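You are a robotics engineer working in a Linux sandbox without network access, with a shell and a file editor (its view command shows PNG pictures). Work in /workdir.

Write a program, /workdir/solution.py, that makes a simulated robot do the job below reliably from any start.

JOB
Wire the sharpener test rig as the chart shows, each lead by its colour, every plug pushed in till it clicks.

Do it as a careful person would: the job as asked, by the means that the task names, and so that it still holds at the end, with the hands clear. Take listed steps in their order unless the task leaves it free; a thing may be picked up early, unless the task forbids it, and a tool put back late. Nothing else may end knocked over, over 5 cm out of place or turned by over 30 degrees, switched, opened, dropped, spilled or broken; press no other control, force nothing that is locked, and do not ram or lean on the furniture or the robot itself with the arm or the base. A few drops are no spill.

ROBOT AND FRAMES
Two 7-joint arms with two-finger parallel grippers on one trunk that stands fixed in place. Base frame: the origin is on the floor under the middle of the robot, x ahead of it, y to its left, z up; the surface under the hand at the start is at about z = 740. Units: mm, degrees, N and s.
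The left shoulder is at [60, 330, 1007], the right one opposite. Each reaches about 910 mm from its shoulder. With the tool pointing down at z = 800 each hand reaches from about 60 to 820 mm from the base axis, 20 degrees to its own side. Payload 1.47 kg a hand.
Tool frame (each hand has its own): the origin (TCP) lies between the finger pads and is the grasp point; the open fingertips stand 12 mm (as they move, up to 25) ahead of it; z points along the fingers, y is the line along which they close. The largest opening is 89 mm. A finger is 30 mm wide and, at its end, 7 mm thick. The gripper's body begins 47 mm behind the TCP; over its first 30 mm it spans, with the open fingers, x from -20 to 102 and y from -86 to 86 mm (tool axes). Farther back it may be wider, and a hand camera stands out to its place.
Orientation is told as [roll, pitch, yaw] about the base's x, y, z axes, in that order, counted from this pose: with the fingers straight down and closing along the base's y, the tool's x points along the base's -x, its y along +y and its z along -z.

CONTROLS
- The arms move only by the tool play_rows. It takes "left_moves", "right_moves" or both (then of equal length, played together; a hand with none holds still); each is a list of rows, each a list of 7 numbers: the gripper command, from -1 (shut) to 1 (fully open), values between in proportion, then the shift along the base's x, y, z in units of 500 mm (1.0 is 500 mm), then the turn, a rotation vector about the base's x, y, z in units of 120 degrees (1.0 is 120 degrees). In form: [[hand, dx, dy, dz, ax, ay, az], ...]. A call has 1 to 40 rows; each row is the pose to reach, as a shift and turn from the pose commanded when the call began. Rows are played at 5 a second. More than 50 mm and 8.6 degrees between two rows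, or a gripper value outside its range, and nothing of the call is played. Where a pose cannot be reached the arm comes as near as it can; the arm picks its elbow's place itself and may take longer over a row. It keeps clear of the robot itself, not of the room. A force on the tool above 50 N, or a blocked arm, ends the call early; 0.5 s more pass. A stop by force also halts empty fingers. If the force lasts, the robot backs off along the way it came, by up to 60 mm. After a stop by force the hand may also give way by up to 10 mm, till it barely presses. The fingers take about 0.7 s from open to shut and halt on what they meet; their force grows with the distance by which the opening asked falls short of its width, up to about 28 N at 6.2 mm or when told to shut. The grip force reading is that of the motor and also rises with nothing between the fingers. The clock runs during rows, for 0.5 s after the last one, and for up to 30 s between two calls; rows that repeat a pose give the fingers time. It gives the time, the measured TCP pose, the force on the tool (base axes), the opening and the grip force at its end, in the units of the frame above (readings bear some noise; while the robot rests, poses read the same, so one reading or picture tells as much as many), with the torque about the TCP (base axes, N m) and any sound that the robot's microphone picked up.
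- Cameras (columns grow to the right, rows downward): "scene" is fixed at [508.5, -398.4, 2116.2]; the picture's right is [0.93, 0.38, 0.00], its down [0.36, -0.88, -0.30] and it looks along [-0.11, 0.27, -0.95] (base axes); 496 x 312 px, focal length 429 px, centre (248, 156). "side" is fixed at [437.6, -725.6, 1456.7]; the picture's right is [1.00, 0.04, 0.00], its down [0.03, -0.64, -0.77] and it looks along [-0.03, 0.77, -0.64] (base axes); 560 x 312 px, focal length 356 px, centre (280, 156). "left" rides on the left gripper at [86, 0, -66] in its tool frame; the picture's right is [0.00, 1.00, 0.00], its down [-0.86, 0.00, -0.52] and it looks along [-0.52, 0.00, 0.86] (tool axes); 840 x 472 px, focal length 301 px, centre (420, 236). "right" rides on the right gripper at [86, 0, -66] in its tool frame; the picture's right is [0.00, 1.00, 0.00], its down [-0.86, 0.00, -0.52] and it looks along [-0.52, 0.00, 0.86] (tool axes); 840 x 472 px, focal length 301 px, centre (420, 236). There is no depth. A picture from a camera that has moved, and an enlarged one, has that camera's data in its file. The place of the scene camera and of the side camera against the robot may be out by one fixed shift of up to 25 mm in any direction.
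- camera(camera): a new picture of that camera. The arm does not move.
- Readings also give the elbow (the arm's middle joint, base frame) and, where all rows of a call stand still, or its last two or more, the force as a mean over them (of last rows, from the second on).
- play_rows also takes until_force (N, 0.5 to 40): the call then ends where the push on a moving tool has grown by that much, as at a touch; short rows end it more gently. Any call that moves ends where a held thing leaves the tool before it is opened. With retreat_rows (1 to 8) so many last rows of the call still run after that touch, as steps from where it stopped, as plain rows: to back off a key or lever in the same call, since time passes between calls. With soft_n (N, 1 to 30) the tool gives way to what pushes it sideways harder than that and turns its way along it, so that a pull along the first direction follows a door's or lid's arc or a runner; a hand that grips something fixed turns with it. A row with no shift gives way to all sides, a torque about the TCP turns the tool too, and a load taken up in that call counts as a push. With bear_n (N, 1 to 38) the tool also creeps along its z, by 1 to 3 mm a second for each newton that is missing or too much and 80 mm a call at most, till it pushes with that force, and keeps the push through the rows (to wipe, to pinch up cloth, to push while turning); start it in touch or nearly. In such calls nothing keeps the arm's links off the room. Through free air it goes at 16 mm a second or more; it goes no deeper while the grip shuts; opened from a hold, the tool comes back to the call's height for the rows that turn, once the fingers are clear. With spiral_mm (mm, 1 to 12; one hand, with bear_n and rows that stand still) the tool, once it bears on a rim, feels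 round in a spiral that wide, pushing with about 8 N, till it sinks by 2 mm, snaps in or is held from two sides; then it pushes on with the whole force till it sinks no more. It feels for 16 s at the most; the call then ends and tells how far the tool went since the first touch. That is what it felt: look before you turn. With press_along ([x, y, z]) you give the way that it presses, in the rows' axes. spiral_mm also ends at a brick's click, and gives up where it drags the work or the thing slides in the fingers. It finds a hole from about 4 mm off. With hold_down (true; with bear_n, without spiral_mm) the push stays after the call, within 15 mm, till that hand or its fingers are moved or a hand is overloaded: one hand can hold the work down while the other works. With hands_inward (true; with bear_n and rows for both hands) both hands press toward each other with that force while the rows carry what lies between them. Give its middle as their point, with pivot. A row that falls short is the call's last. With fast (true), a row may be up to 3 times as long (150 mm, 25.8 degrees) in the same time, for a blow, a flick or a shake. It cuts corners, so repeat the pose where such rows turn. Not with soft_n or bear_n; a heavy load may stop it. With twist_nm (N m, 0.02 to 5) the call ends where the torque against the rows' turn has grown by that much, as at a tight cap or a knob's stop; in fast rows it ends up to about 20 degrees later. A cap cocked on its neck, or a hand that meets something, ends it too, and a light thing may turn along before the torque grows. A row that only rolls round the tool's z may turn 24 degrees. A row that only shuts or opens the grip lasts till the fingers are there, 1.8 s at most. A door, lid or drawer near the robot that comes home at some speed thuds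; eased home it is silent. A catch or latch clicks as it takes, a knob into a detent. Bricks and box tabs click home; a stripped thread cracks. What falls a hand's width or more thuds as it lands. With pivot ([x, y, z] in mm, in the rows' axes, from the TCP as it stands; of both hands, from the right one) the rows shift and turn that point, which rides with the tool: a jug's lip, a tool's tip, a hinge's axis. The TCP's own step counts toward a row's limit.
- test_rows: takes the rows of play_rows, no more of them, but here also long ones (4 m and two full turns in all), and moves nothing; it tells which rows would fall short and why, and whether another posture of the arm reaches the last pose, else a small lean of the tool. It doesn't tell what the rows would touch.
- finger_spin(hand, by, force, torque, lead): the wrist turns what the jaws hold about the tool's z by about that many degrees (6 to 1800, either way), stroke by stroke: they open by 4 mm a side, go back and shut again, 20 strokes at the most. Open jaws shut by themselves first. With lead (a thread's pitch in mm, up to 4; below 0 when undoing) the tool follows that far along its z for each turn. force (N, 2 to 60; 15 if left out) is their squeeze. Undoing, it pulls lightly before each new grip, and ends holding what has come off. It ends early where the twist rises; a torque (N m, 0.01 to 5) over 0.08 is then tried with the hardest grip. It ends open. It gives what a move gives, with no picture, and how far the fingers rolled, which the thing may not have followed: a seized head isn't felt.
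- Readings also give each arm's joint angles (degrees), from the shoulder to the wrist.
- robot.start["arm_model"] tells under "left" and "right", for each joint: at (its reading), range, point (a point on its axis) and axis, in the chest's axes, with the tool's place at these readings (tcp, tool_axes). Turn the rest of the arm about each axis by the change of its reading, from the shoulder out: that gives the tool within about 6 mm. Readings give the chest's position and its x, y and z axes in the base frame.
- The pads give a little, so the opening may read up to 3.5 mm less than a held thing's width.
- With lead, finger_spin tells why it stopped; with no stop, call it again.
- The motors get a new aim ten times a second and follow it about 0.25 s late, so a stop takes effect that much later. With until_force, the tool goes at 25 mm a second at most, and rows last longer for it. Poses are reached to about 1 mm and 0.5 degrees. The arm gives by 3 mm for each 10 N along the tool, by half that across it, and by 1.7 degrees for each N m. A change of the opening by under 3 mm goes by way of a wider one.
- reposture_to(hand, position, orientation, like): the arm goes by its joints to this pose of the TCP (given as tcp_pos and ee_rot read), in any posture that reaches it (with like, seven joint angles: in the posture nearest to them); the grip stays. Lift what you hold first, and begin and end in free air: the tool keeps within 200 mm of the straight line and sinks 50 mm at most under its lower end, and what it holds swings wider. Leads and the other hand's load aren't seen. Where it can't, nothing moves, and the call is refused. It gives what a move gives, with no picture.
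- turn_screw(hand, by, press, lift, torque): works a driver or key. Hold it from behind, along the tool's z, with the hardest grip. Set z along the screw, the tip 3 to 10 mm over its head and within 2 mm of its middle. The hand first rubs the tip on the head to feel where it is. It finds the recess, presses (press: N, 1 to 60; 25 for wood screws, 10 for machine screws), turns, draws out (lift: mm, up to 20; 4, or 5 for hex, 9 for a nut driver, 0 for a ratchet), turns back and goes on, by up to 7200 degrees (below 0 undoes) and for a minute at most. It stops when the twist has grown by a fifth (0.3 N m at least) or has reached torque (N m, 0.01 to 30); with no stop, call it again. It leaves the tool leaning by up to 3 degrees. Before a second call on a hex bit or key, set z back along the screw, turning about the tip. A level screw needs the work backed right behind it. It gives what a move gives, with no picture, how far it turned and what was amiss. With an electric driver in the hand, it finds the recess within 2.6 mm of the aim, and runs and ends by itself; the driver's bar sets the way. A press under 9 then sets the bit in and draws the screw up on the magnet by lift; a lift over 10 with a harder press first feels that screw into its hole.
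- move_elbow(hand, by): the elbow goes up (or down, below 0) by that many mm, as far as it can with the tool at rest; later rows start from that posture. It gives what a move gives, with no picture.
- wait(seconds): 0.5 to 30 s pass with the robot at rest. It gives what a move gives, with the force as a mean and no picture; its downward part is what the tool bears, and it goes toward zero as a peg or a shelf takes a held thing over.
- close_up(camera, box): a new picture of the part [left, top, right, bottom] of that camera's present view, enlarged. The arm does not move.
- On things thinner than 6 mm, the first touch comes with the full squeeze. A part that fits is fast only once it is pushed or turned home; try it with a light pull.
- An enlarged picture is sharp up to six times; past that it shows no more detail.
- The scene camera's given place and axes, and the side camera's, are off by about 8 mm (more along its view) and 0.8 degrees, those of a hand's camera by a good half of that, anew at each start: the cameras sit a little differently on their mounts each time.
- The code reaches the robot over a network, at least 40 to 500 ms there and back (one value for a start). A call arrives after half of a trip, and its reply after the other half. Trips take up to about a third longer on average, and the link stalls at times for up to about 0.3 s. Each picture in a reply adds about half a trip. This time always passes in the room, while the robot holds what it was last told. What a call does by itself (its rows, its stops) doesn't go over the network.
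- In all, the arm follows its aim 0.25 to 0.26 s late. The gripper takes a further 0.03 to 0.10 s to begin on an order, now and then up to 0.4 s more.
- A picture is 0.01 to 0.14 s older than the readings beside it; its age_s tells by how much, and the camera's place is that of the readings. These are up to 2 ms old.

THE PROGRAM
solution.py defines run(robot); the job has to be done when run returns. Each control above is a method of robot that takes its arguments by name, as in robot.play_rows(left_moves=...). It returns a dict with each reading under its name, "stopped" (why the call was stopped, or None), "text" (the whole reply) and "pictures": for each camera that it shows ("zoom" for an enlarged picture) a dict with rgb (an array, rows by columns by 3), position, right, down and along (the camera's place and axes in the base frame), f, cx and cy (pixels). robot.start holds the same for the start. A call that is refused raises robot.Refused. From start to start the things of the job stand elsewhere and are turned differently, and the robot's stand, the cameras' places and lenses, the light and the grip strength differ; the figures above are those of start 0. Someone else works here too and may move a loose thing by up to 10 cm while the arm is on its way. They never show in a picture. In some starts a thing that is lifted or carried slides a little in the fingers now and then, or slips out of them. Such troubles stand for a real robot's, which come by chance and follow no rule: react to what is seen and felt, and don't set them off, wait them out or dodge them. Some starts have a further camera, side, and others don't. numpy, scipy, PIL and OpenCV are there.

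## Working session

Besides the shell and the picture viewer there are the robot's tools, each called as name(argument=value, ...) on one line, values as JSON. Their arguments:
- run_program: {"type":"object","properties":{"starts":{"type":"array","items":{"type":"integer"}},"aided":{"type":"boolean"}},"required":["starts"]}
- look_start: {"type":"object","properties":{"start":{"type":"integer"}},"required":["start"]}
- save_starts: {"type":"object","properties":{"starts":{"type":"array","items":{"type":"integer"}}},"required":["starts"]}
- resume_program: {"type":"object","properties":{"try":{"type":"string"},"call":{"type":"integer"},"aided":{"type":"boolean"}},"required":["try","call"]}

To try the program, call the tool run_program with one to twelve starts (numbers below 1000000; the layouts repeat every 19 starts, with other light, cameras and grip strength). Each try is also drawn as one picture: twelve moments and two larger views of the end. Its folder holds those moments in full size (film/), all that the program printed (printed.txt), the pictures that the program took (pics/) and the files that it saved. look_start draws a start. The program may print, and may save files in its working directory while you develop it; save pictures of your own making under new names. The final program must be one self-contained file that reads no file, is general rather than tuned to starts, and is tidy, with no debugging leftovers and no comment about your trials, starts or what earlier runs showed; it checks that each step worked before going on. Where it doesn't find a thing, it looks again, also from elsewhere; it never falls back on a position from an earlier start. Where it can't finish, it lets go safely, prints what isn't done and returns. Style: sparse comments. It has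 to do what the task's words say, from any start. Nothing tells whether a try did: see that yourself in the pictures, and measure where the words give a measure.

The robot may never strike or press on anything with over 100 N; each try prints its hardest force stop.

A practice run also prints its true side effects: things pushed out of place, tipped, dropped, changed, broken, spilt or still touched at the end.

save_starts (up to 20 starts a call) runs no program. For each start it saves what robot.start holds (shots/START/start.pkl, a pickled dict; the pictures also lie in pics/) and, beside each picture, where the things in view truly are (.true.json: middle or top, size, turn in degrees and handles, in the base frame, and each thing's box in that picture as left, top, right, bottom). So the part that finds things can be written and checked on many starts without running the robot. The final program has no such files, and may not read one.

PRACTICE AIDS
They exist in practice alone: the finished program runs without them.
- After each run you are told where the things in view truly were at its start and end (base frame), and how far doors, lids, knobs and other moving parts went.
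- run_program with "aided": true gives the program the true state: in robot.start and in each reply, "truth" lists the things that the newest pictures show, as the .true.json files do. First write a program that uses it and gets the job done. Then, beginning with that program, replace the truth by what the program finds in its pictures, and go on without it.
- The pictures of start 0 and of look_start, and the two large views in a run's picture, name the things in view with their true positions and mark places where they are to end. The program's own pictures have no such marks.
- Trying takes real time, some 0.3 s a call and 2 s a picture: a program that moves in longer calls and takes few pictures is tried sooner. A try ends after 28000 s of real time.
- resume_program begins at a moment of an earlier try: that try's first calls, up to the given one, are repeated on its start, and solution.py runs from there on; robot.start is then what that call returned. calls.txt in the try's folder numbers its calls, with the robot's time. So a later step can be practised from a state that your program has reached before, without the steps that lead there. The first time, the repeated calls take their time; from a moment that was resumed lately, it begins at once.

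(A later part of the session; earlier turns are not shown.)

View /workdir/v/r0.png

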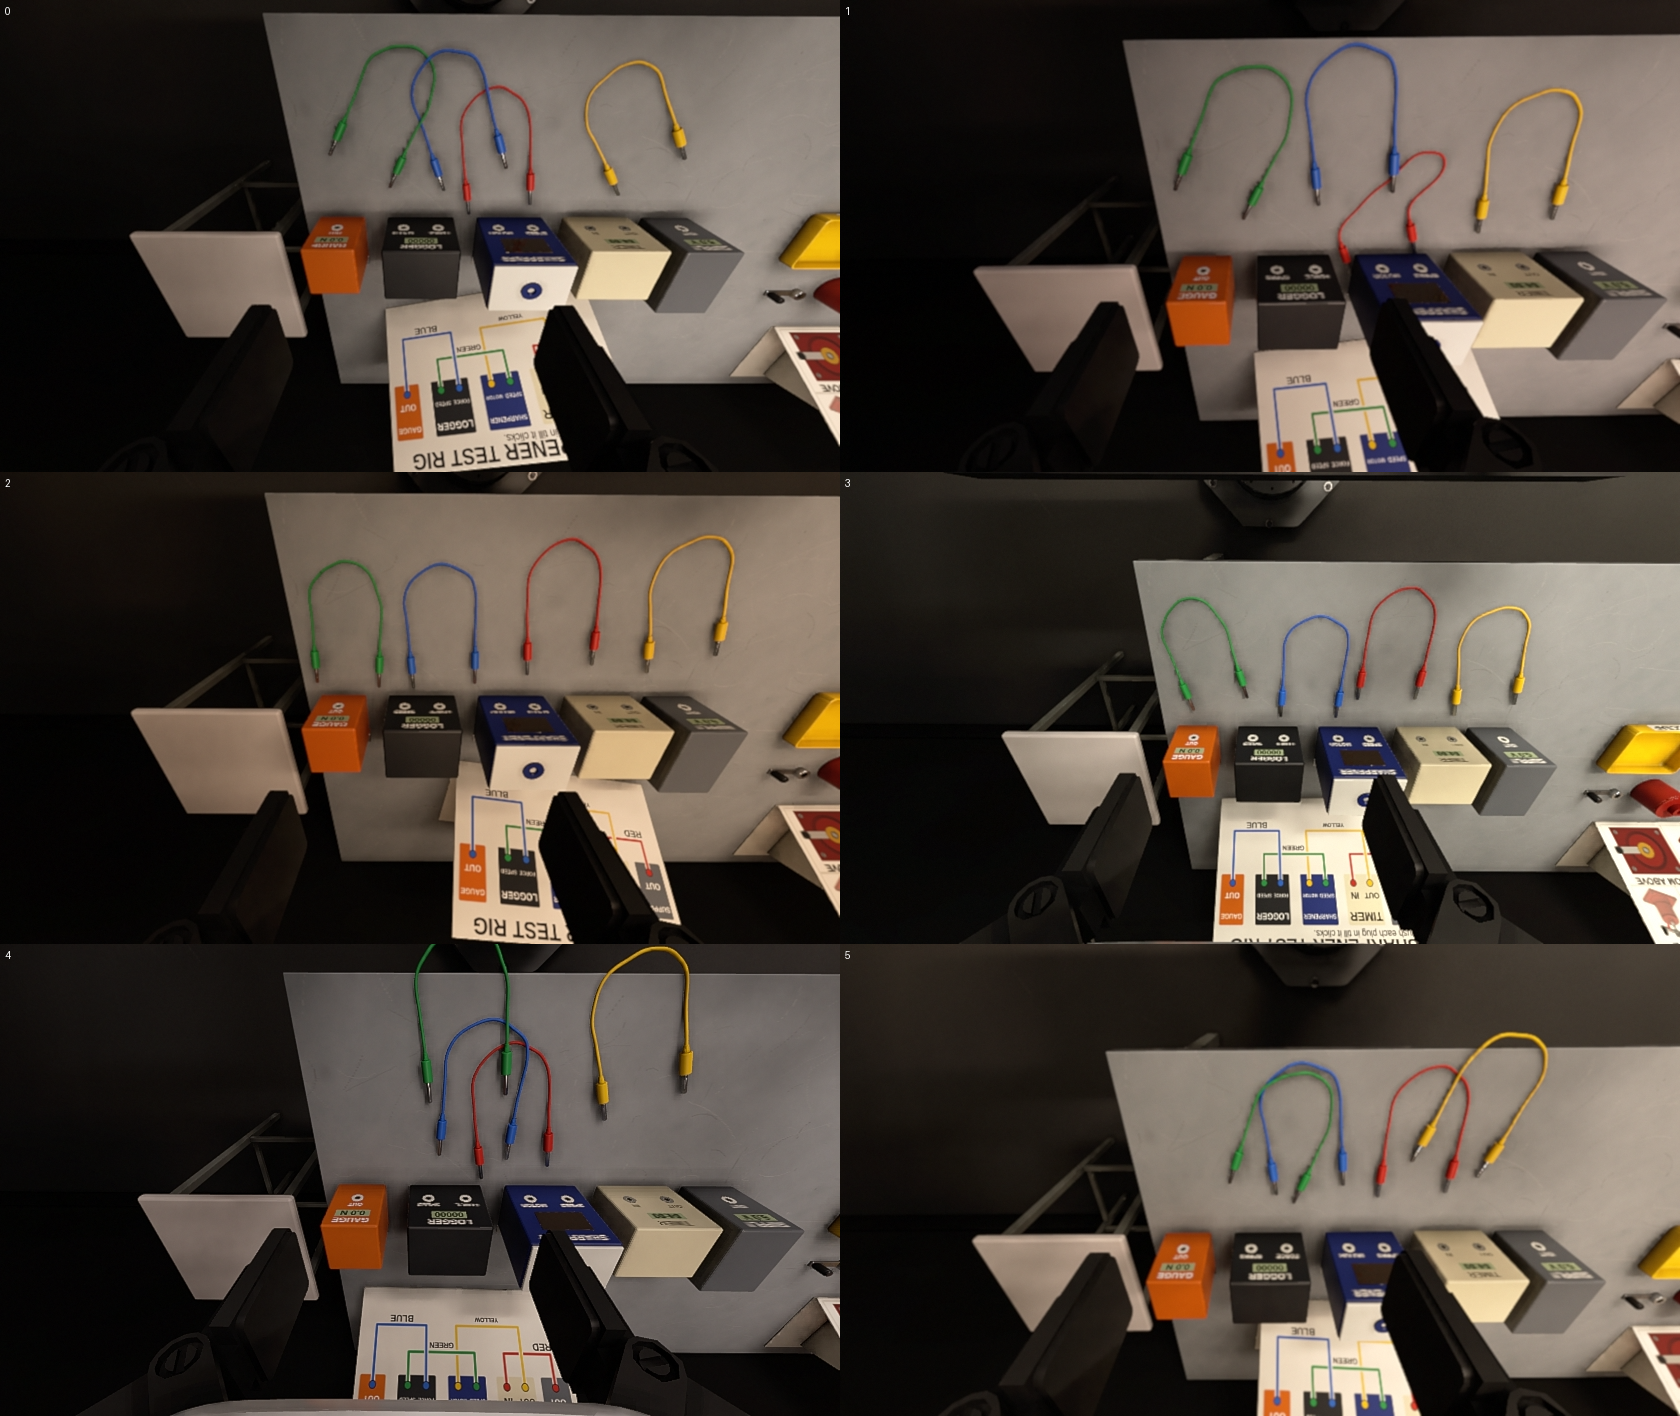

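View /workdir/v/r1.png

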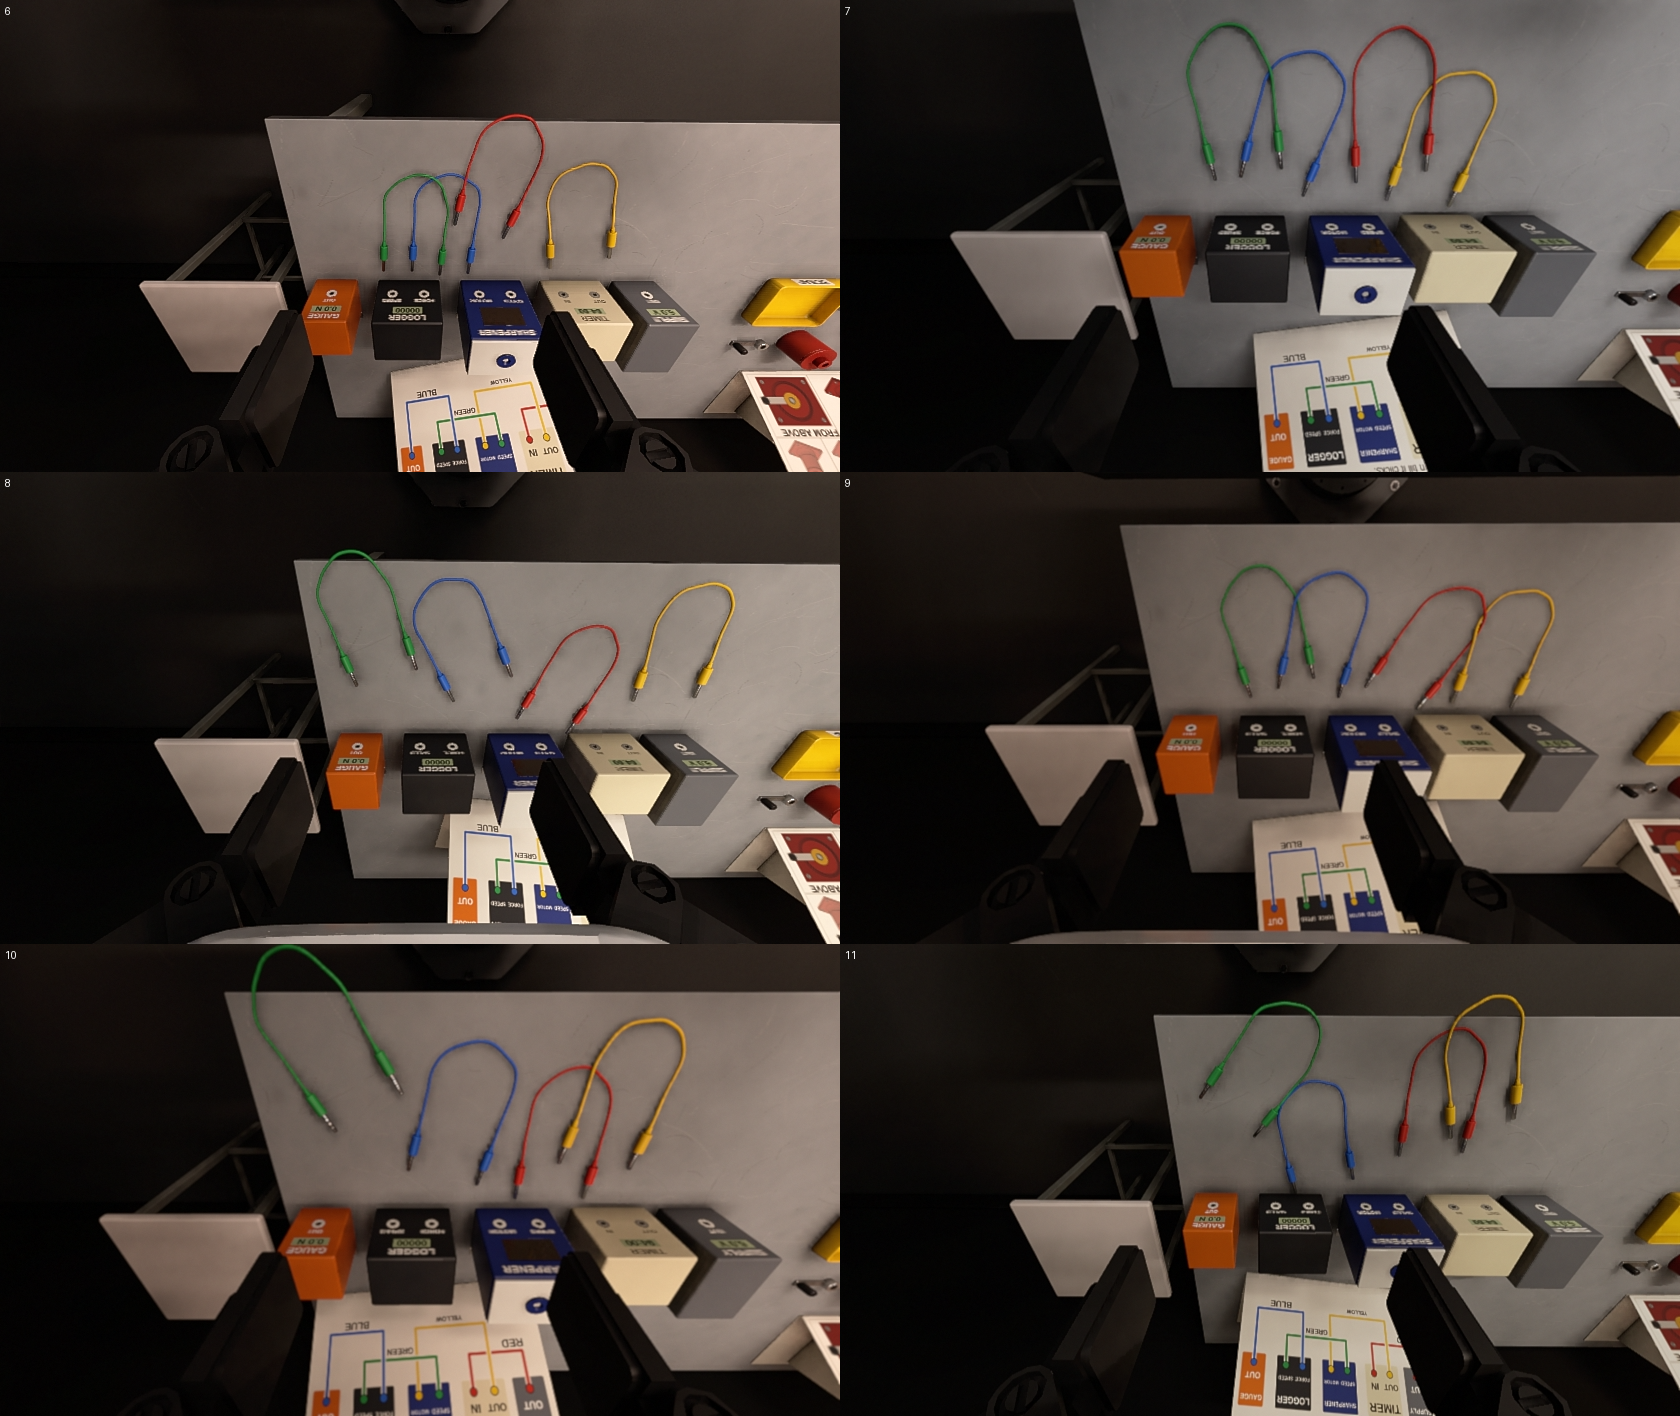

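View /workdir/v/r2.png

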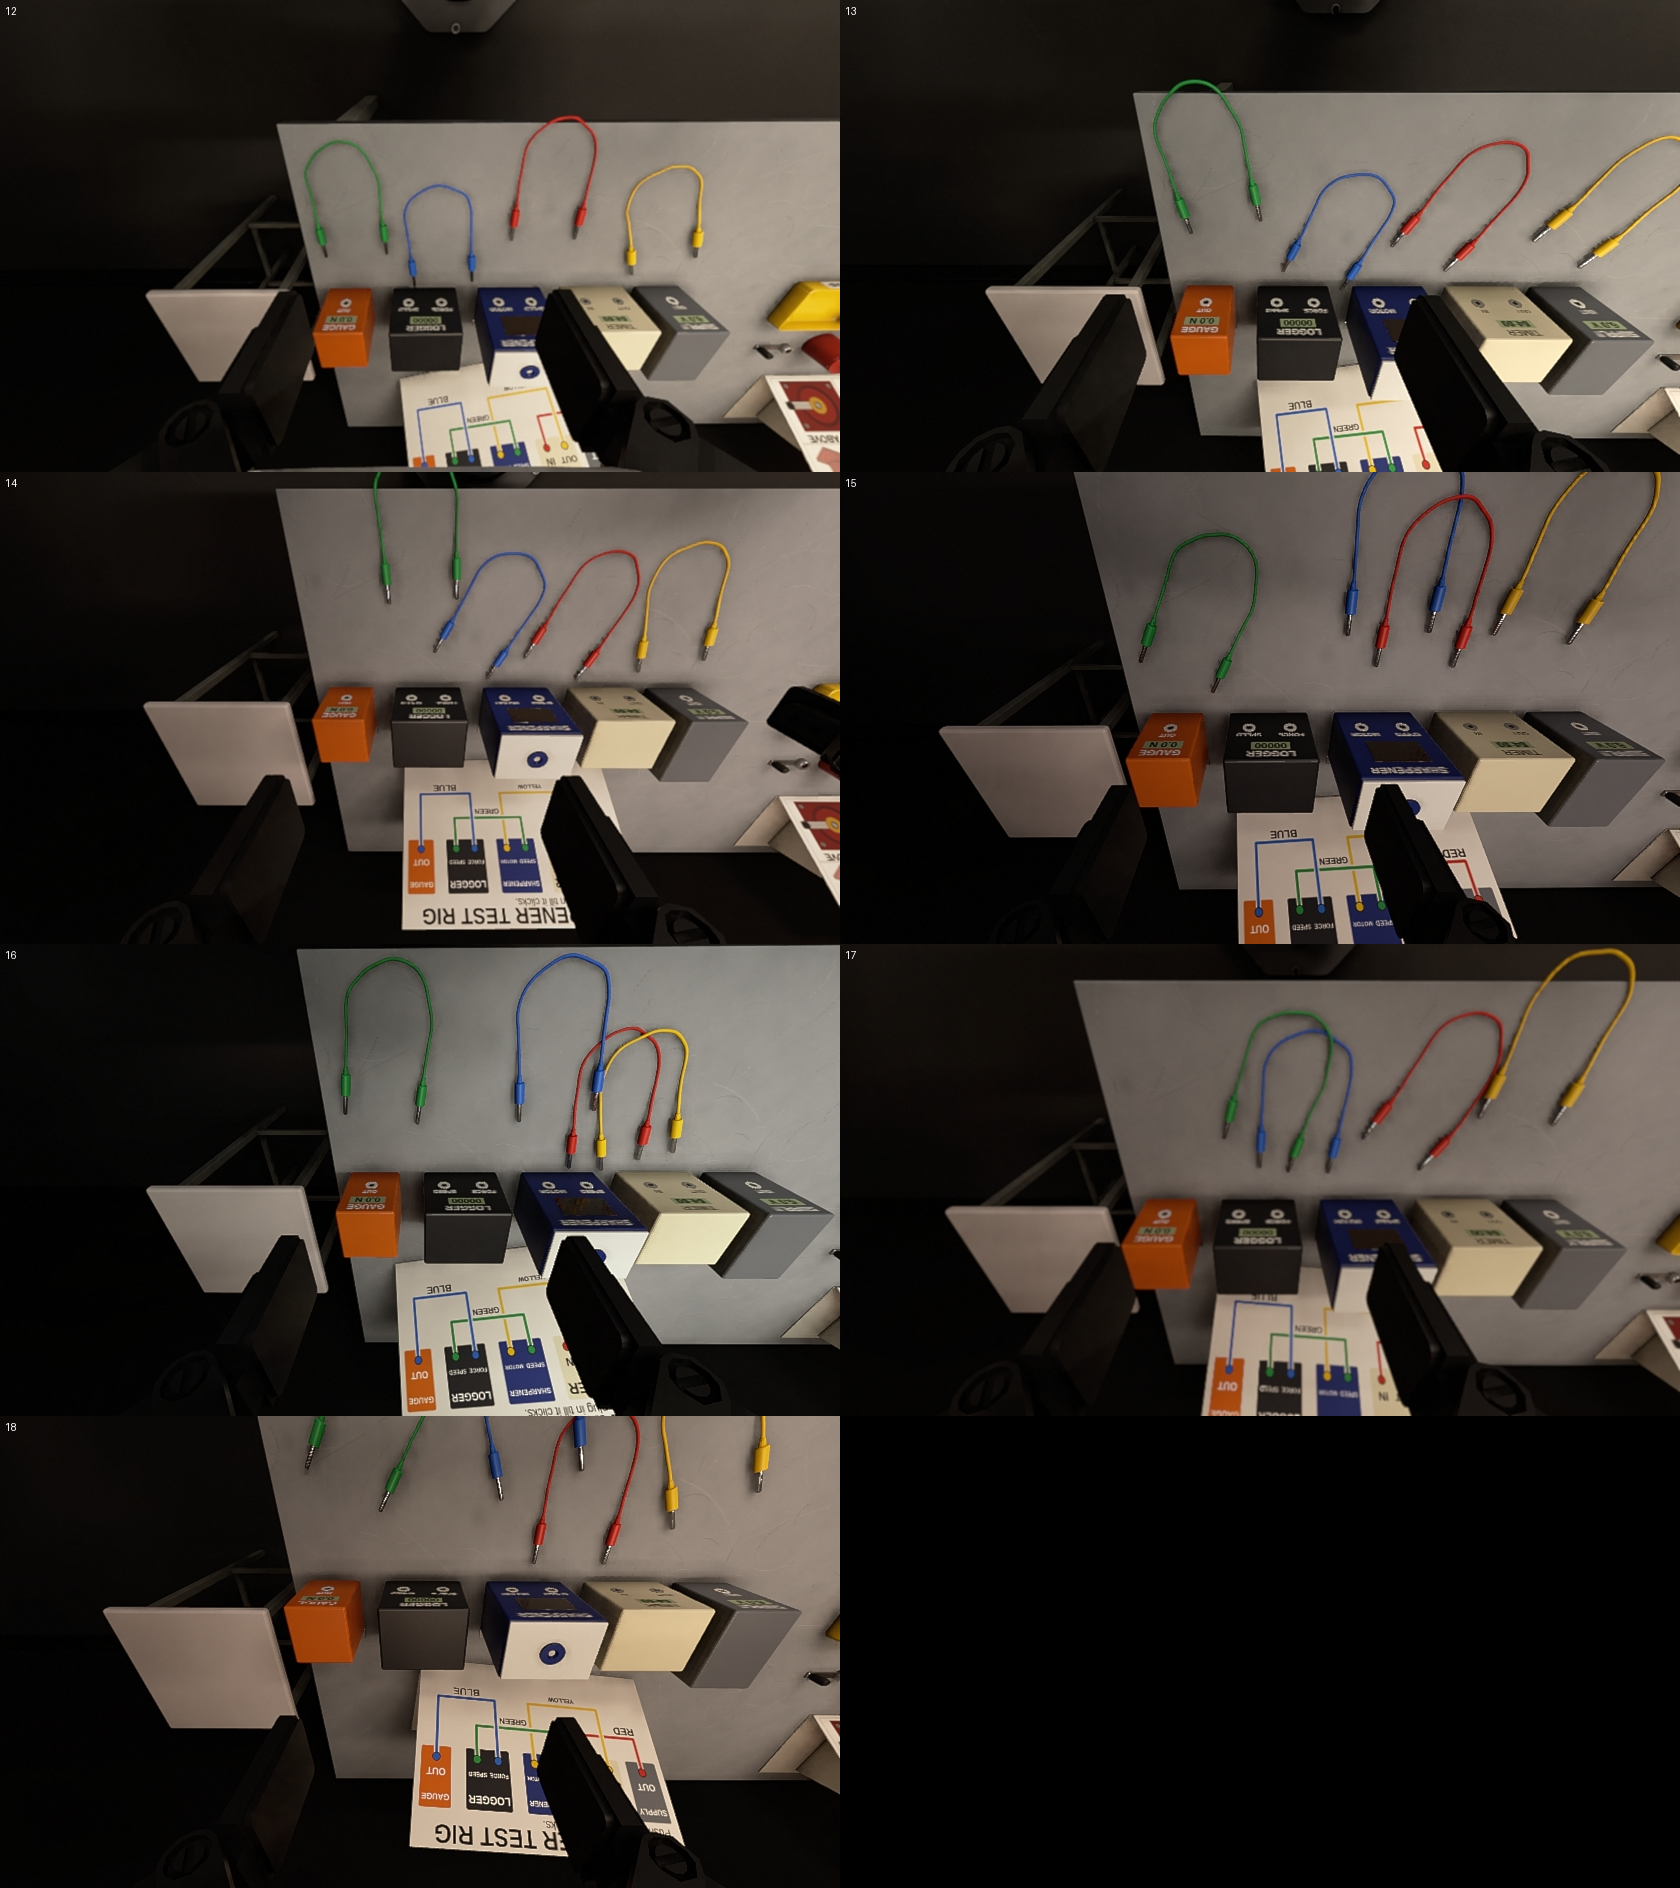

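```bash
cd /workdir; python3 -c "
import json,glob,pickle
for i in range(19):
    th={}
    for f in glob.glob(f'shots/{i}/pics/*.true.json'):
        for t in json.load(open(f))['things']:
            th[(t['name'],tuple(t.get('centre',t.get('top',[]))))]=t
    s=pickle.load(open(f'shots/{i}/start.pkl','rb'))
    print(i, s['chest position'], {c:(p['f'],p['rgb'].shape[:2]) for c,p in s['pictures'].items()})
    print('   ',' | '.join(f\"{k[0][:3]} {[int(x) for x in k[1]]} {t['yaw']+90:.0f} {t['tilt']}\" for k,t in sorted(th.items()) if 'plug' in k[0]))
    print('   ',set(k[0] for k in th if 'plug' not in k[0] and 'lead' not in k[0]))
"
```

```text
0 [0.0, -0.1, 1007.1] {'scene': (428.6, (312, 496)), 'right': (301.3, (472, 840)), 'left': (301.3, (472, 840)), 'side': (355.5, (312, 560))}
    blu [399, -34, 747] 22 90 | blu [439, -136, 747] 20 90 | gre [380, -299, 747] -30 90 | gre [435, -206, 747] -25 88 | red [464, 25, 747] 10 90 | red [484, -83, 747] 10 90 | yel [386, 254, 747] 36 90 | yel [451, 165, 747] 36 90
    set()
1 [-0.0, -0.0, 1007.1] {'scene': (350.4, (312, 496)), 'right': (301.3, (472, 840)), 'left': (301.3, (472, 840)), 'side': (331.3, (312, 560))}
    blu [429, -80, 747] 10 90 | blu [449, -188, 747] 10 90 | gre [425, -380, 747] -27 90 | gre [474, -282, 747] -27 90 | red [541, -25, 747] 22 90 | red [581, -127, 747] 22 90 | yel [478, 179, 747] 12 90 | yel [501, 72, 747] 12 90
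    set()
2 [-0.1, -0.0, 1007.1] {'scene': (283.0, (312, 496)), 'right': (301.3, (472, 840)), 'left': (301.3, (472, 840)), 'side': (428.6, (312, 560))}
    blu [465, -74, 747] 5 90 | blu [474, -183, 747] 5 90 | gre [464, -350, 747] -5 90 | gre [473, -240, 747] -5 90 | red [429, 123, 747] 10 90 | red [448, 15, 747] 10 90 | yel [412, 325, 747] 17 90 | yel [444, 220, 747] 17 90
    set()
3 [-0.1, 0.0, 1007.1] {'scene': (428.6, (312, 496)), 'right': (301.3, (472, 840)), 'left': (301.3, (472, 840)), 'side': (335.3, (312, 560))}
    blu [515, 10, 747] -1 90 | blu [517, 120, 747] -1 90 | gre [474, -65, 747] 15 90 | gre [502, -171, 747] 15 90 | red [473, 266, 747] 1 90 | red [475, 156, 747] 1 90 | yel [484, 454, 747] 14 90 | yel [510, 347, 747] 14 90
    set()
4 [-0.2, -0.0, 1006.9] {'scene': (336.6, (312, 496)), 'right': (301.3, (472, 840)), 'left': (301.3, (472, 840)), 'side': (392.8, (312, 560))}
    blu [481, -226, 747] -2 90 | blu [488, -117, 747] -1 90 | gre [384, -139, 747] 7 88 | gre [395, -248, 747] 7 90 | red [501, -54, 747] 10 90 | red [526, -161, 747] 12 90 | yel [382, 111, 747] 22 90 | yel [423, 9, 747] 22 90
    set()
5 [0.1, -0.0, 1007.0] {'scene': (405.1, (312, 496)), 'right': (301.3, (472, 840)), 'left': (301.3, (472, 840)), 'side': (379.5, (312, 560))}
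    blu [490, -49, 747] 9 90 | blu [507, -157, 747] 9 90 | gre [486, -218, 747] -19 90 | gre [526, -112, 747] -20 90 | red [505, 125, 747] 3 90 | red [513, 15, 747] 3 90 | yel [448, 66, 747] -15 90 | yel [477, 177, 747] -14 90
    set()
6 [-0.0, 0.0, 1007.0] {'scene': (375.8, (312, 496)), 'right': (301.3, (472, 840)), 'left': (301.3, (472, 840)), 'side': (398.6, (312, 560))}
    blu [615, -107, 747] -3 90 | blu [621, 3, 747] -3 90 | gre [616, -162, 747] -4 90 | gre [625, -52, 747] -3 90 | red [512, -27, 747] -8 90 | red [540, 68, 747] -16 90 | yel [583, 261, 747] 13 90 | yel [608, 154, 747] 13 90
    set()
7 [0.0, 0.0, 1007.1] {'scene': (386.3, (312, 496)), 'right': (301.3, (472, 840)), 'left': (301.3, (472, 840)), 'side': (428.6, (312, 560))}
    blu [421, -170, 747] -15 90 | blu [454, -65, 747] -18 90 | gre [406, -118, 747] 8 90 | gre [426, -225, 747] 10 90 | red [411, 112, 747] 11 89 | red [430, 3, 747] 10 90 | yel [461, 69, 747] -6 90 | yel [473, 179, 747] -6 90
    set()
8 [0.1, -0.1, 1007.2] {'scene': (420.8, (312, 496)), 'right': (301.3, (472, 840)), 'left': (301.3, (472, 840)), 'side': (428.6, (312, 560))}
    blu [470, -1, 747] 27 90 | blu [520, -99, 747] 27 90 | gre [455, -162, 747] 17 90 | gre [487, -267, 747] 17 90 | red [556, 49, 747] -19 90 | red [591, 153, 747] -19 90 | yel [507, 353, 747] 4 90 | yel [515, 243, 747] 4 90
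    set()
9 [0.2, 0.0, 1007.0] {'scene': (428.6, (312, 496)), 'right': (301.3, (472, 840)), 'left': (301.3, (472, 840)), 'side': (392.5, (312, 560))}
    blu [433, -201, 747] -9 90 | blu [452, -93, 747] -9 90 | gre [414, -155, 747] 15 90 | gre [451, -264, 747] 16 90 | red [433, -41, 747] -24 90 | red [479, 62, 747] -24 90 | yel [464, 108, 747] 1 87 | yel [473, 218, 747] -1 90
    set()
10 [-0.0, 0.1, 1007.0] {'scene': (351.3, (312, 496)), 'right': (301.3, (472, 840)), 'left': (301.3, (472, 840)), 'side': (428.6, (312, 560))}
    blu [469, -163, 747] -14 90 | blu [495, -56, 747] -14 90 | gre [356, -193, 747] 29 90 | gre [409, -289, 747] 29 90 | red [520, 0, 747] 0 90 | red [520, 110, 747] 0 90 | yel [456, 61, 747] -7 90 | yel [466, 169, 747] -6 90
    set()
11 [-0.1, -0.1, 1007.1] {'scene': (428.6, (312, 496)), 'right': (301.3, (472, 840)), 'left': (301.3, (472, 840)), 'side': (329.0, (312, 560))}
    blu [557, 91, 747] 17 90 | blu [588, -14, 747] 17 90 | gre [411, -152, 747] -38 90 | gre [478, -65, 747] -38 90 | red [499, 282, 747] 4 90 | red [506, 172, 747] 5 90 | yel [438, 338, 747] 19 90 | yel [474, 245, 747] 19 90
    set()
12 [-0.1, 0.0, 1007.0] {'scene': (330.1, (312, 496)), 'right': (301.3, (472, 840)), 'left': (301.3, (472, 840)), 'side': (428.6, (312, 560))}
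    blu [623, -28, 747] 5 90 | blu [633, -137, 747] 5 90 | gre [558, -185, 747] 3 90 | gre [564, -295, 747] 3 90 | red [529, 146, 747] 1 90 | red [531, 36, 747] 1 90 | yel [573, 368, 747] 21 90 | yel [611, 265, 747] 21 90
    set()
13 [0.0, -0.2, 1007.0] {'scene': (339.6, (312, 496)), 'right': (301.3, (472, 840)), 'left': (301.3, (472, 840)), 'side': (363.0, (312, 560))}
    blu [609, -172, 747] -21 90 | blu [648, -70, 747] -21 90 | gre [512, -228, 747] 11 90 | gre [534, -336, 747] 12 90 | red [560, 1, 747] -26 90 | red [608, 100, 747] -26 90 | yel [550, 220, 747] -27 90 | yel [601, 317, 747] -28 90
    set()
14 [-0.1, -0.1, 1007.0] {'scene': (319.4, (312, 496)), 'right': (301.3, (472, 840)), 'left': (301.3, (472, 840)), 'side': (361.6, (312, 560))}
    blu [424, -139, 747] -28 90 | blu [475, -42, 747] -28 90 | gre [330, -124, 747] 4 90 | gre [338, -232, 747] 4 90 | red [433, 18, 747] -23 90 | red [475, 120, 747] -23 90 | yel [435, 316, 747] 12 90 | yel [458, 209, 747] 12 90
    set()
15 [-0.0, 0.1, 1007.0] {'scene': (366.0, (312, 496)), 'right': (301.3, (472, 840)), 'left': (301.3, (472, 840)), 'side': (326.8, (312, 560))}
    blu [362, 99, 747] 2 90 | blu [366, -11, 747] 2 90 | gre [407, -284, 747] -27 90 | gre [456, -186, 747] -27 90 | red [411, 38, 747] -1 90 | red [412, 149, 747] -1 90 | yel [366, 193, 747] -7 90 | yel [379, 303, 747] -7 90
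    set()
16 [-0.0, 0.1, 1007.0] {'scene': (411.5, (312, 496)), 'right': (301.3, (472, 840)), 'left': (301.3, (472, 840)), 'side': (343.4, (312, 560))}
    blu [533, 172, 747] 9 89 | blu [550, 64, 747] 9 90 | gre [538, -191, 747] -8 90 | gre [553, -82, 747] -8 90 | red [616, 269, 747] 8 90 | red [631, 160, 747] 8 90 | yel [604, 315, 747] 17 90 | yel [636, 210, 747] 17 90
    set()
17 [0.1, -0.0, 1007.0] {'scene': (326.0, (312, 496)), 'right': (301.3, (472, 840)), 'left': (301.3, (472, 840)), 'side': (343.1, (312, 560))}
    blu [479, -111, 747] -2 90 | blu [489, -2, 747] -7 90 | gre [432, -156, 747] -17 90 | gre [488, -59, 747] -16 90 | red [435, 55, 747] -28 90 | red [487, 152, 747] -28 90 | yel [399, 202, 747] -6 90 | yel [410, 311, 747] -6 90
    set()
18 [-0.0, -0.1, 1007.0] {'scene': (337.4, (312, 496)), 'right': (301.3, (472, 840)), 'left': (301.3, (472, 840)), 'side': (428.6, (312, 560))}
    blu [337, 138, 747] 20 90 | blu [373, 34, 747] 19 90 | gre [339, -209, 747] -29 90 | gre [391, -112, 747] -29 90 | red [461, 109, 747] 0 90 | red [461, 219, 747] 0 90 | yel [363, 389, 747] 26 90 | yel [412, 290, 747] 26 90
    set()
```

look_start(start=16)

```text
time_s: 0.0
left_tcp_pos: [448.8, 409.9, 1082.4]
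left_ee_rot: [0.0, 0.0, 0.0]
left_wrist_force: [-0.8, 0.6, -0.1]
left_moment: [0.03, -0.03, -0.01]
left_grip_width: 88.9
left_gripper_force: 0.0
left_joint angles: [-58.8, -21.3, 38.6, 113.9, 13.2, 83.2, 156.2]
left_elbow: [54.4, 254.6, 1294.5]
right_tcp_pos: [503.3, -75.5, 1121.3]
right_ee_rot: [0.0, 0.0, 0.0]
right_wrist_force: [-0.4, -0.4, 0.1]
right_moment: [-0.02, 0.0, -0.01]
right_grip_width: 88.8
right_gripper_force: 0.1
right_joint angles: [3.7, 9.1, 29.6, 81.8, -4.5, 90.3, -147.0]
right_elbow: [148.7, -299.8, 1287.5]
chest position: [-0.0, 0.1, 1007.0]
chest axes: [[1.0, 0.0, 0.0], [0.0, 1.0, 0.0], [0.0, 0.0, 1.0]]
pictures: runs/002_start16/pics/000_scene.png, runs/002_start16/pics/000_right.png, runs/002_start16/pics/000_left.png, runs/002_start16/pics/000_side.png
```

```bash
cd /workdir; cat > base.py <<'EOF'
import numpy as np, cv2, pickle
from scipy.spatial.transform import Rotation as Rot

R0 = np.diag([-1.0, 1.0, -1.0])

def pose_rot(rpy):
    return Rot.from_euler('xyz', rpy, degrees=True).as_matrix() @ R0

class Arm:
    def __init__(s, robot, name):
        s.r, s.n = robot, name
        s.last = robot.start
        s.p = np.array(robot.start[name + '_tcp_pos'], float)
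        s.R = pose_rot(robot.start[name + '_ee_rot'])
        s.g = robot.start[name + '_grip_width'] / 89 * 2 - 1
        s.g = float(np.clip(s.g, -1, 1))
    def rows(s, p, R, g, step=40, turn=7, hold=0):
        d = np.array(p, float) - s.p
        rv = Rot.from_matrix(R @ s.R.T).as_rotvec(degrees=True)
        n = max(1, int(np.ceil(max(np.linalg.norm(d) / step, np.linalg.norm(rv) / turn))))
        return [[g, *(d * min(k, n) / n / 500), *(rv * min(k, n) / n / 120)] for k in range(1, n + 1 + hold)]
    def go(s, p=None, rpy=None, width=None, step=40, turn=7, hold=1, **kw):
        p = s.p if p is None else np.array(p, float)
        R = s.R if rpy is None else pose_rot(rpy)
        if width is not None:
            s.g = float(np.clip(width / 89 * 2 - 1, -1, 1))
        r = s.r.play_rows(**{s.n + '_moves': s.rows(p, R, s.g, step, turn, hold)}, **kw)
        s.p, s.R, s.last = p, R, r
        if r['stopped']:
            s.p = np.array(r[s.n + '_tcp_pos'], float); s.R = pose_rot(r[s.n + '_ee_rot'])
        return r
EOF
cat > exp1.py <<'EOF'
def run(robot):
    A = Arm(robot, 'right'); L = Arm(robot, 'left')
    r = L.go([300, 400, 1100]); print(r['text'], list(r), list(r['pictures']))
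    r = A.go([450, -60, 1050], [0, -25, 0]); print(r['text'], list(r['pictures']))
    r = robot.camera(camera='right'); print(r['text'], list(r))
    r = robot.close_up(camera='right', box=[280, 200, 560, 400]); print(r['text'], {k: v for k, v in r['pictures']['zoom'].items() if k != 'rgb'}, r['pictures']['zoom']['rgb'].shape)
    r = A.go([480, -60, 850], [0, -25, 0]); print(r['text'])
    r = robot.camera(camera='right')
    r = A.go([480, -150, 800], [0, -18, 0], width=30); print(r['text'])
    r = robot.camera(camera='right')
    r = robot.camera(camera='side')
    r = robot.close_up(camera='side', box=[200, 100, 420, 312]); print(r['text'], r['pictures']['zoom']['rgb'].shape)
EOF
cat base.py exp1.py > solution.py
```

```text
(no output)
```

run_program(starts=[0])

```text
start 0: the program ran to its end; ended at 11 s after 10 calls; force stops 0; side effects: none; picture: runs/003_start0/film.png
truly, at the start (base frame, mm): red lead middle [366.0, -48.0, 743.0]; red plug middle [464.0, 25.0, 747.0], turned -80.0 degrees; red plug middle [484.0, -83.0, 747.0], turned -80.0 degrees; yellow lead middle [331.0, 145.0, 743.0]; yellow plug middle [386.0, 254.0, 747.0], turned -54.0 degrees; yellow plug middle [451.0, 165.0, 747.0], turned -54.0 degrees; green lead middle [311.0, -200.0, 744.0]; green plug middle [435.0, -206.0, 747.0], turned -115.0 degrees; green plug middle [380.0, -299.0, 747.0], turned -120.0 degrees; blue lead middle [317.0, -124.0, 746.0]; blue plug middle [399.0, -34.0, 747.0], turned -68.0 degrees; blue plug middle [439.0, -136.0, 747.0], turned -70.0 degrees
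truly, at the end (base frame, mm): red lead middle [366.0, -48.0, 743.0]; red plug middle [464.0, 25.0, 747.0], turned -80.0 degrees; red plug middle [484.0, -83.0, 747.0], turned -80.0 degrees; yellow lead middle [331.0, 145.0, 743.0]; yellow plug middle [386.0, 254.0, 747.0], turned -54.0 degrees; yellow plug middle [451.0, 165.0, 747.0], turned -54.0 degrees; green lead middle [311.0, -200.0, 744.0]; green plug middle [435.0, -206.0, 747.0], turned -115.0 degrees; green plug middle [380.0, -299.0, 747.0], turned -120.0 degrees; blue lead middle [317.0, -124.0, 746.0]; blue plug middle [399.0, -34.0, 747.0], turned -68.0 degrees; blue plug middle [439.0, -136.0, 747.0], turned -70.0 degrees; wiring chart middle [804.0, -17.0, 873.0], turned -77.0 degrees
pper_force: 0.0
left_joint angles: [41.6, -56.2, -29.8, 129.4, -25.0, 101.7, -161.5]
left_elbow: [-85.6, 492.0, 1210.0]
right_tcp_pos: [449.7, -60.7, 1050.2]
right_ee_rot: [-0.2, -25.0, 0.1]
right_wrist_force: [-0.8, -0.4, -0.7]
right_moment: [0.03, 0.01, 0.02]
right_grip_width: 88.8
right_gripper_force: 0.1
right_joint angles: [64.4, -16.3, -20.9, 125.5, -28.4, 54.3, -123.0]
right_elbow: [61.2, -371.0, 1301.7]
right joints allow a turn about the tool's z of: [310.0, -60.0]
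chest position: [0.0, -0.1, 1007.1]
chest axes: [[1.0, 0.0, 0.0], [0.0, 1.0, 0.0], [0.0, 0.0, 1.0]] []
taken ['stopped', 'text', 'taken', 'pictures']
2.36 times; it has an f, cx and cy of its own {'position': array([ 343.4,  -60.7, 1073.5]), 'right': array([-8.e-04,  1.e+00, -2.e-03]), 'down': array([0.5562, 0.0021, 0.831 ]), 'along': array([ 8.310e-01, -5.000e-04, -5.562e-01]), 'f': 711.2, 'cx': 420.0, 'cy': 85.0, 'age_s': 0.035} (472, 840, 3)
time_s: 7.3
left_tcp_pos: [301.2, 399.3, 1099.5]
left_ee_rot: [0.0, 0.0, 0.0]
left_wrist_force: [0.1, 1.0, -0.2]
left_moment: [0.02, 0.04, -0.03]
left_grip_width: 88.6
left_gripper_force: 0.1
left_joint angles: [41.6, -56.2, -29.8, 129.4, -25.0, 101.7, -161.5]
left_elbow: [-85.6, 492.0, 1210.0]
right_tcp_pos: [479.8, -60.9, 849.8]
right_ee_rot: [-0.2, -25.0, 0.1]
right_wrist_force: [-0.1, 1.1, -0.2]
right_moment: [0.0, 0.02, -0.01]
right_grip_width: 88.8
right_gripper_force: 0.1
right_joint angles: [58.3, 7.3, -24.3, 137.1, -36.4, 18.8, -112.5]
right_elbow: [122.7, -269.3, 1292.3]
right joints allow a turn about the tool's z of: [360.0, -60.0]
chest position: [0.0, -0.1, 1007.1]
chest axes: [[1.0, 0.0, 0.0], [0.0, 1.0, 0.0], [0.0, 0.0, 1.0]]
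time_s: 9.3
left_tcp_pos: [301.2, 399.3, 1099.4]
left_ee_rot: [0.0, 0.0, 0.0]
left_wrist_force: [0.8, 0.0, 0.0]
left_moment: [-0.01, -0.02, 0.02]
left_grip_width: 88.6
left_gripper_force: 0.1
left_joint angles: [41.6, -56.2, -29.8, 129.4, -25.0, 101.7, -161.5]
left_elbow: [-85.6, 492.0, 1210.0]
right_tcp_pos: [480.5, -151.1, 799.0]
right_ee_rot: [-0.2, -18.1, 0.1]
right_wrist_force: [-0.2, 0.0, -0.1]
right_moment: [0.0, 0.01, -0.02]
right_grip_width: 29.6
right_gripper_force: 0.1
right_joint angles: [44.6, 9.3, -21.5, 144.8, -21.5, 10.7, -135.7]
right_elbow: [143.4, -276.6, 1286.7]
right joints allow a turn about the tool's z of: [360.0, -40.0]
chest position: [0.0, -0.1, 1007.1]
chest axes: [[1.0, 0.0, 0.0], [0.0, 1.0, -0.0001], [0.0, 0.0001, 1.0]]
1.47 times; it has an f, cx and cy of its own (312, 560, 3)
```

```bash
cd /workdir; ls runs/003_start0 runs/003_start0/*/; cat runs/003_start0/calls.txt; head -30 runs/003_start0/printed.txt
```

```text
runs/003_start0:
calls.txt
film
film.png
pics
printed.txt
solution.py

runs/003_start0/film/:
00_0s.png
01_0s.png
02_0s.png
03_7s.png
04_7s.png
05_7s.png
06_7s.png
07_7s.png
08_7s.png
09_11s.png
10_11s.png
11_11s.png

runs/003_start0/pics/:
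000_left.json
000_left.png
000_right.json
000_right.png
000_scene.json
000_scene.png
000_side.json
000_side.png
003_right.json
003_right.png
004_zoom.json
004_zoom.png
007_right.json
007_right.png
009_right.json
009_right.png
010_side.json
010_side.png
011_zoom.json
011_zoom.png
1 2.3 s play_rows
2 4.3 s play_rows
3 4.6 s camera
4 5.0 s close_up
5 7.3 s play_rows
6 7.5 s camera
7 9.3 s play_rows
8 9.5 s camera
9 9.9 s camera
10 10.3 s close_up
time_s: 2.3
left_tcp_pos: [300.9, 399.7, 1099.2]
left_ee_rot: [-0.1, 0.0, 0.0]
left_wrist_force: [-0.1, -0.6, -0.5]
left_moment: [0.02, 0.02, -0.01]
left_grip_width: 88.6
left_gripper_force: 0.0
left_joint angles: [41.6, -56.3, -29.9, 129.5, -25.0, 101.7, -161.5]
left_elbow: [-85.0, 496.2, 1206.5]
right_tcp_pos: [351.9, -171.3, 1179.7]
right_ee_rot: [0.0, 0.0, 0.0]
right_wrist_force: [0.5, 0.4, 0.0]
right_moment: [-0.02, 0.02, 0.0]
right_grip_width: 88.8
right_gripper_force: 0.1
right_joint angles: [66.6, -27.5, -25.4, 104.4, -11.6, 100.6, -138.4]
right_elbow: [43.5, -423.6, 1287.9]
left joints allow a turn about the tool's z of: [80.0, -360.0]
chest position: [0.0, -0.1, 1007.1]
chest axes: [[1.0, 0.0001, 0.0], [-0.0001, 1.0, 0.0], [0.0, 0.0, 1.0]] ['stopped', 'text', 'time_s', 'left_tcp_pos', 'left_ee_rot', 'left_wrist_force', 'left_moment', 'left_grip_width', 'left_gripper_force', 'left_joint angles', 'left_elbow', 'right_tcp_pos', 'right_ee_rot', 'right_wrist_force', 'right_moment', 'right_grip_width', 'right_gripper_force', 'right_joint angles', 'right_elbow', "left joints allow a turn about the tool's z of", 'chest position', 'chest axes', 'pictures'] []
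time_s: 4.3
left_tcp_pos: [301.2, 399.2, 1099.6]
left_ee_rot: [0.0, 0.0, 0.0]
left_wrist_force: [0.5, 0.2, 0.1]
left_moment: [-0.02, 0.01, 0.01]
left_grip_width: 88.6
left_gripper_force: 0.0
left_joint angles: [41.6, -56.2, -29.8, 129.4, -25.0, 101.7, -161.5]
left_elbow: [-85.6, 492.0, 1210.0]
right_tcp_pos: [449.7, -60.7, 1050.2]
```

View /workdir/runs/003_start0/pics/003_right.png

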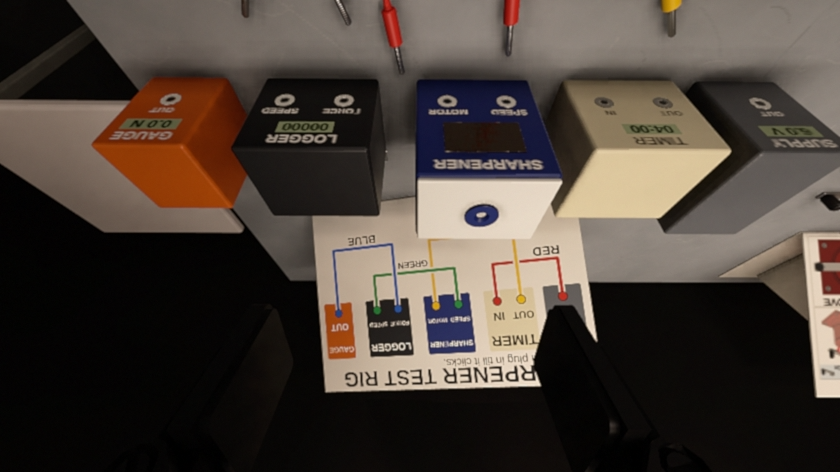

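View /workdir/runs/003_start0/pics/007_right.png

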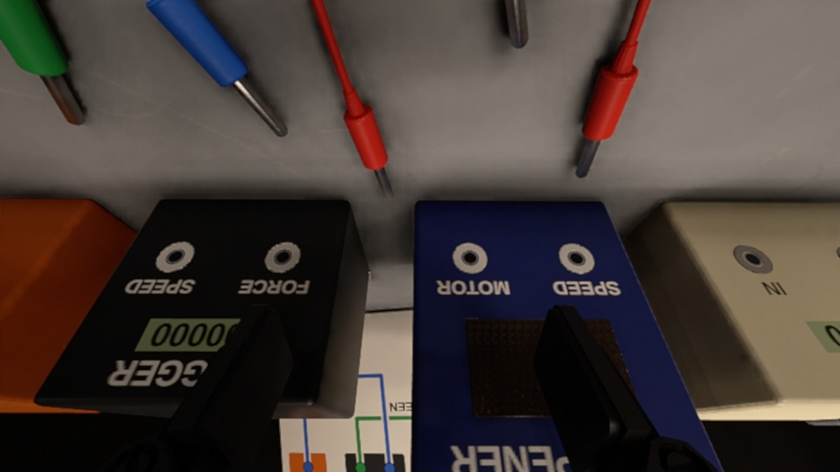

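View /workdir/runs/003_start0/pics/009_right.png

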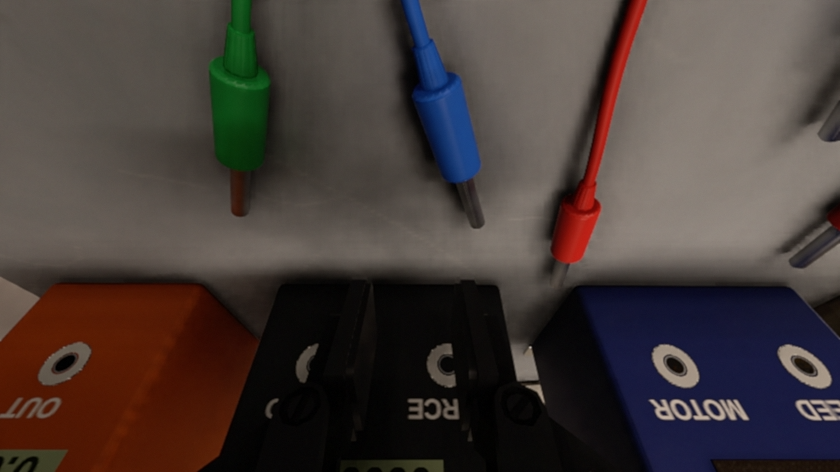

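View /workdir/runs/003_start0/film.png

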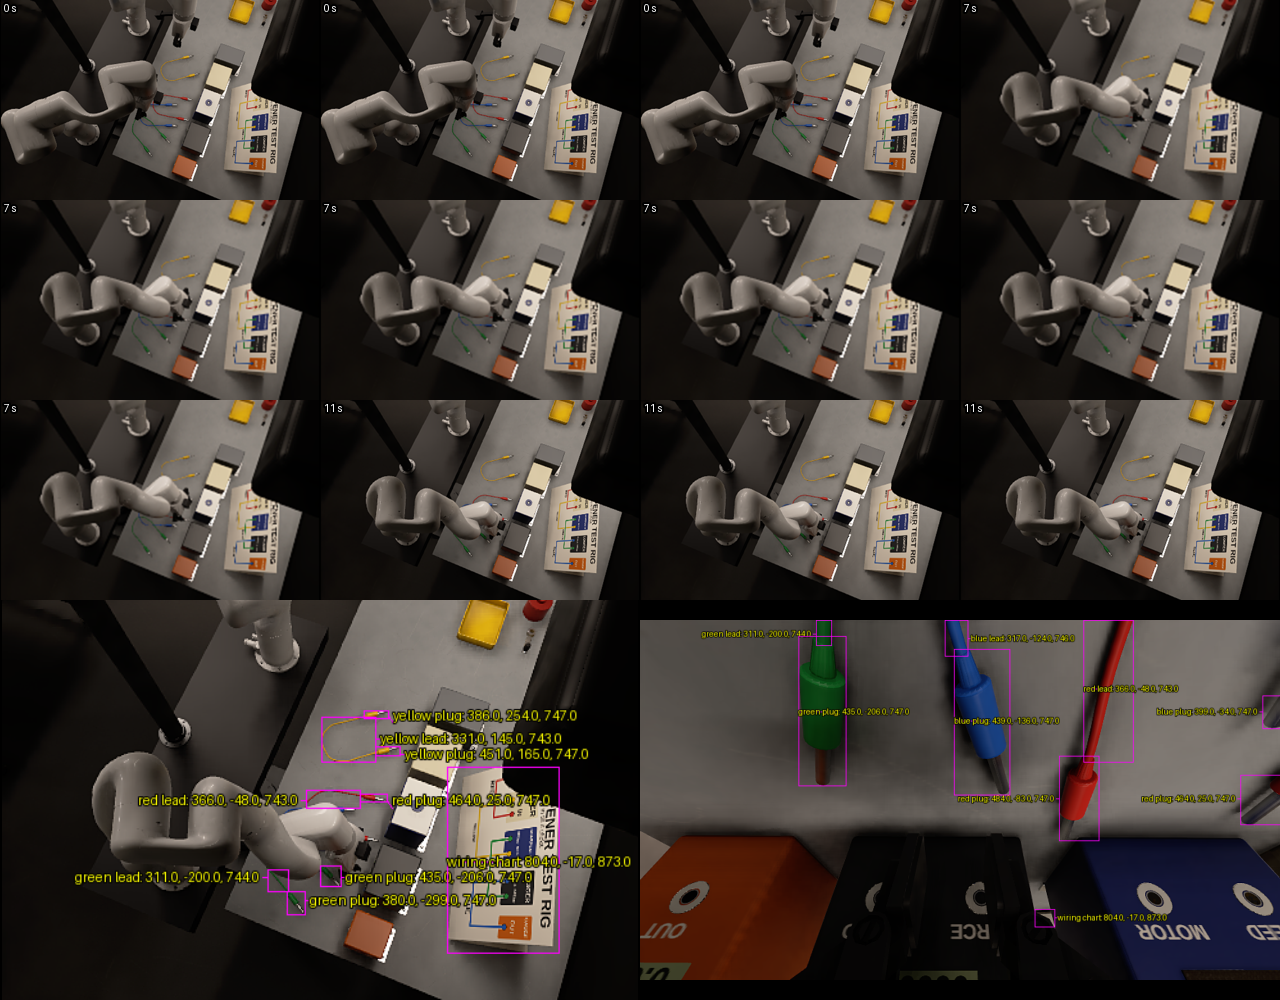

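```bash
cd /workdir; cat > exp2.py <<'EOF'
def run(robot):
    A = Arm(robot, 'right'); L = Arm(robot, 'left')
    log = []
    def shot(a):
        r = robot.camera(camera=a.n)
        log.append((a.n, {k: v for k, v in a.last.items() if k != 'pictures'}, r['pictures'][a.n]))
        print(a.n, a.p, a.last[a.n + '_tcp_pos'], a.last[a.n + '_ee_rot'], a.last['stopped'])
    L.go([300, 450, 1050])
    for p, rpy in [([400, -60, 950], [0, -25, 0]), ([430, -150, 880], [0, -25, 30]), ([430, 0, 880], [0, -25, -30]), ([430, -100, 900], [0, 0, 0]),
                   ([440, -100, 880], [0, -45, 0]), ([440, -100, 880], [20, -20, 0]), ([440, -100, 880], [-20, -20, 0]), ([470, -180, 830], [0, -20, 0]), ([470, 30, 830], [0, -20, 0])]:
        A.go(p, rpy, hold=3); shot(A)
    A.go([300, -450, 1050], [0, 0, 0])
    for p, rpy in [([400, 60, 950], [0, -25, 0]), ([430, 0, 880], [0, -25, 30]), ([430, 150, 880], [0, -25, -30]), ([430, 100, 900], [0, 0, 0]),
                   ([440, 100, 880], [0, -45, 0]), ([440, 100, 880], [20, -20, 0]), ([440, 100, 880], [-20, -20, 0]), ([470, 180, 830], [0, -20, 0]), ([470, -30, 830], [0, -20, 0])]:
        L.go(p, rpy, hold=3); shot(L)
    pickle.dump(log, open('log.pkl', 'wb'))
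EOF
cat base.py exp2.py > solution.py
```

```text
(no output)
```

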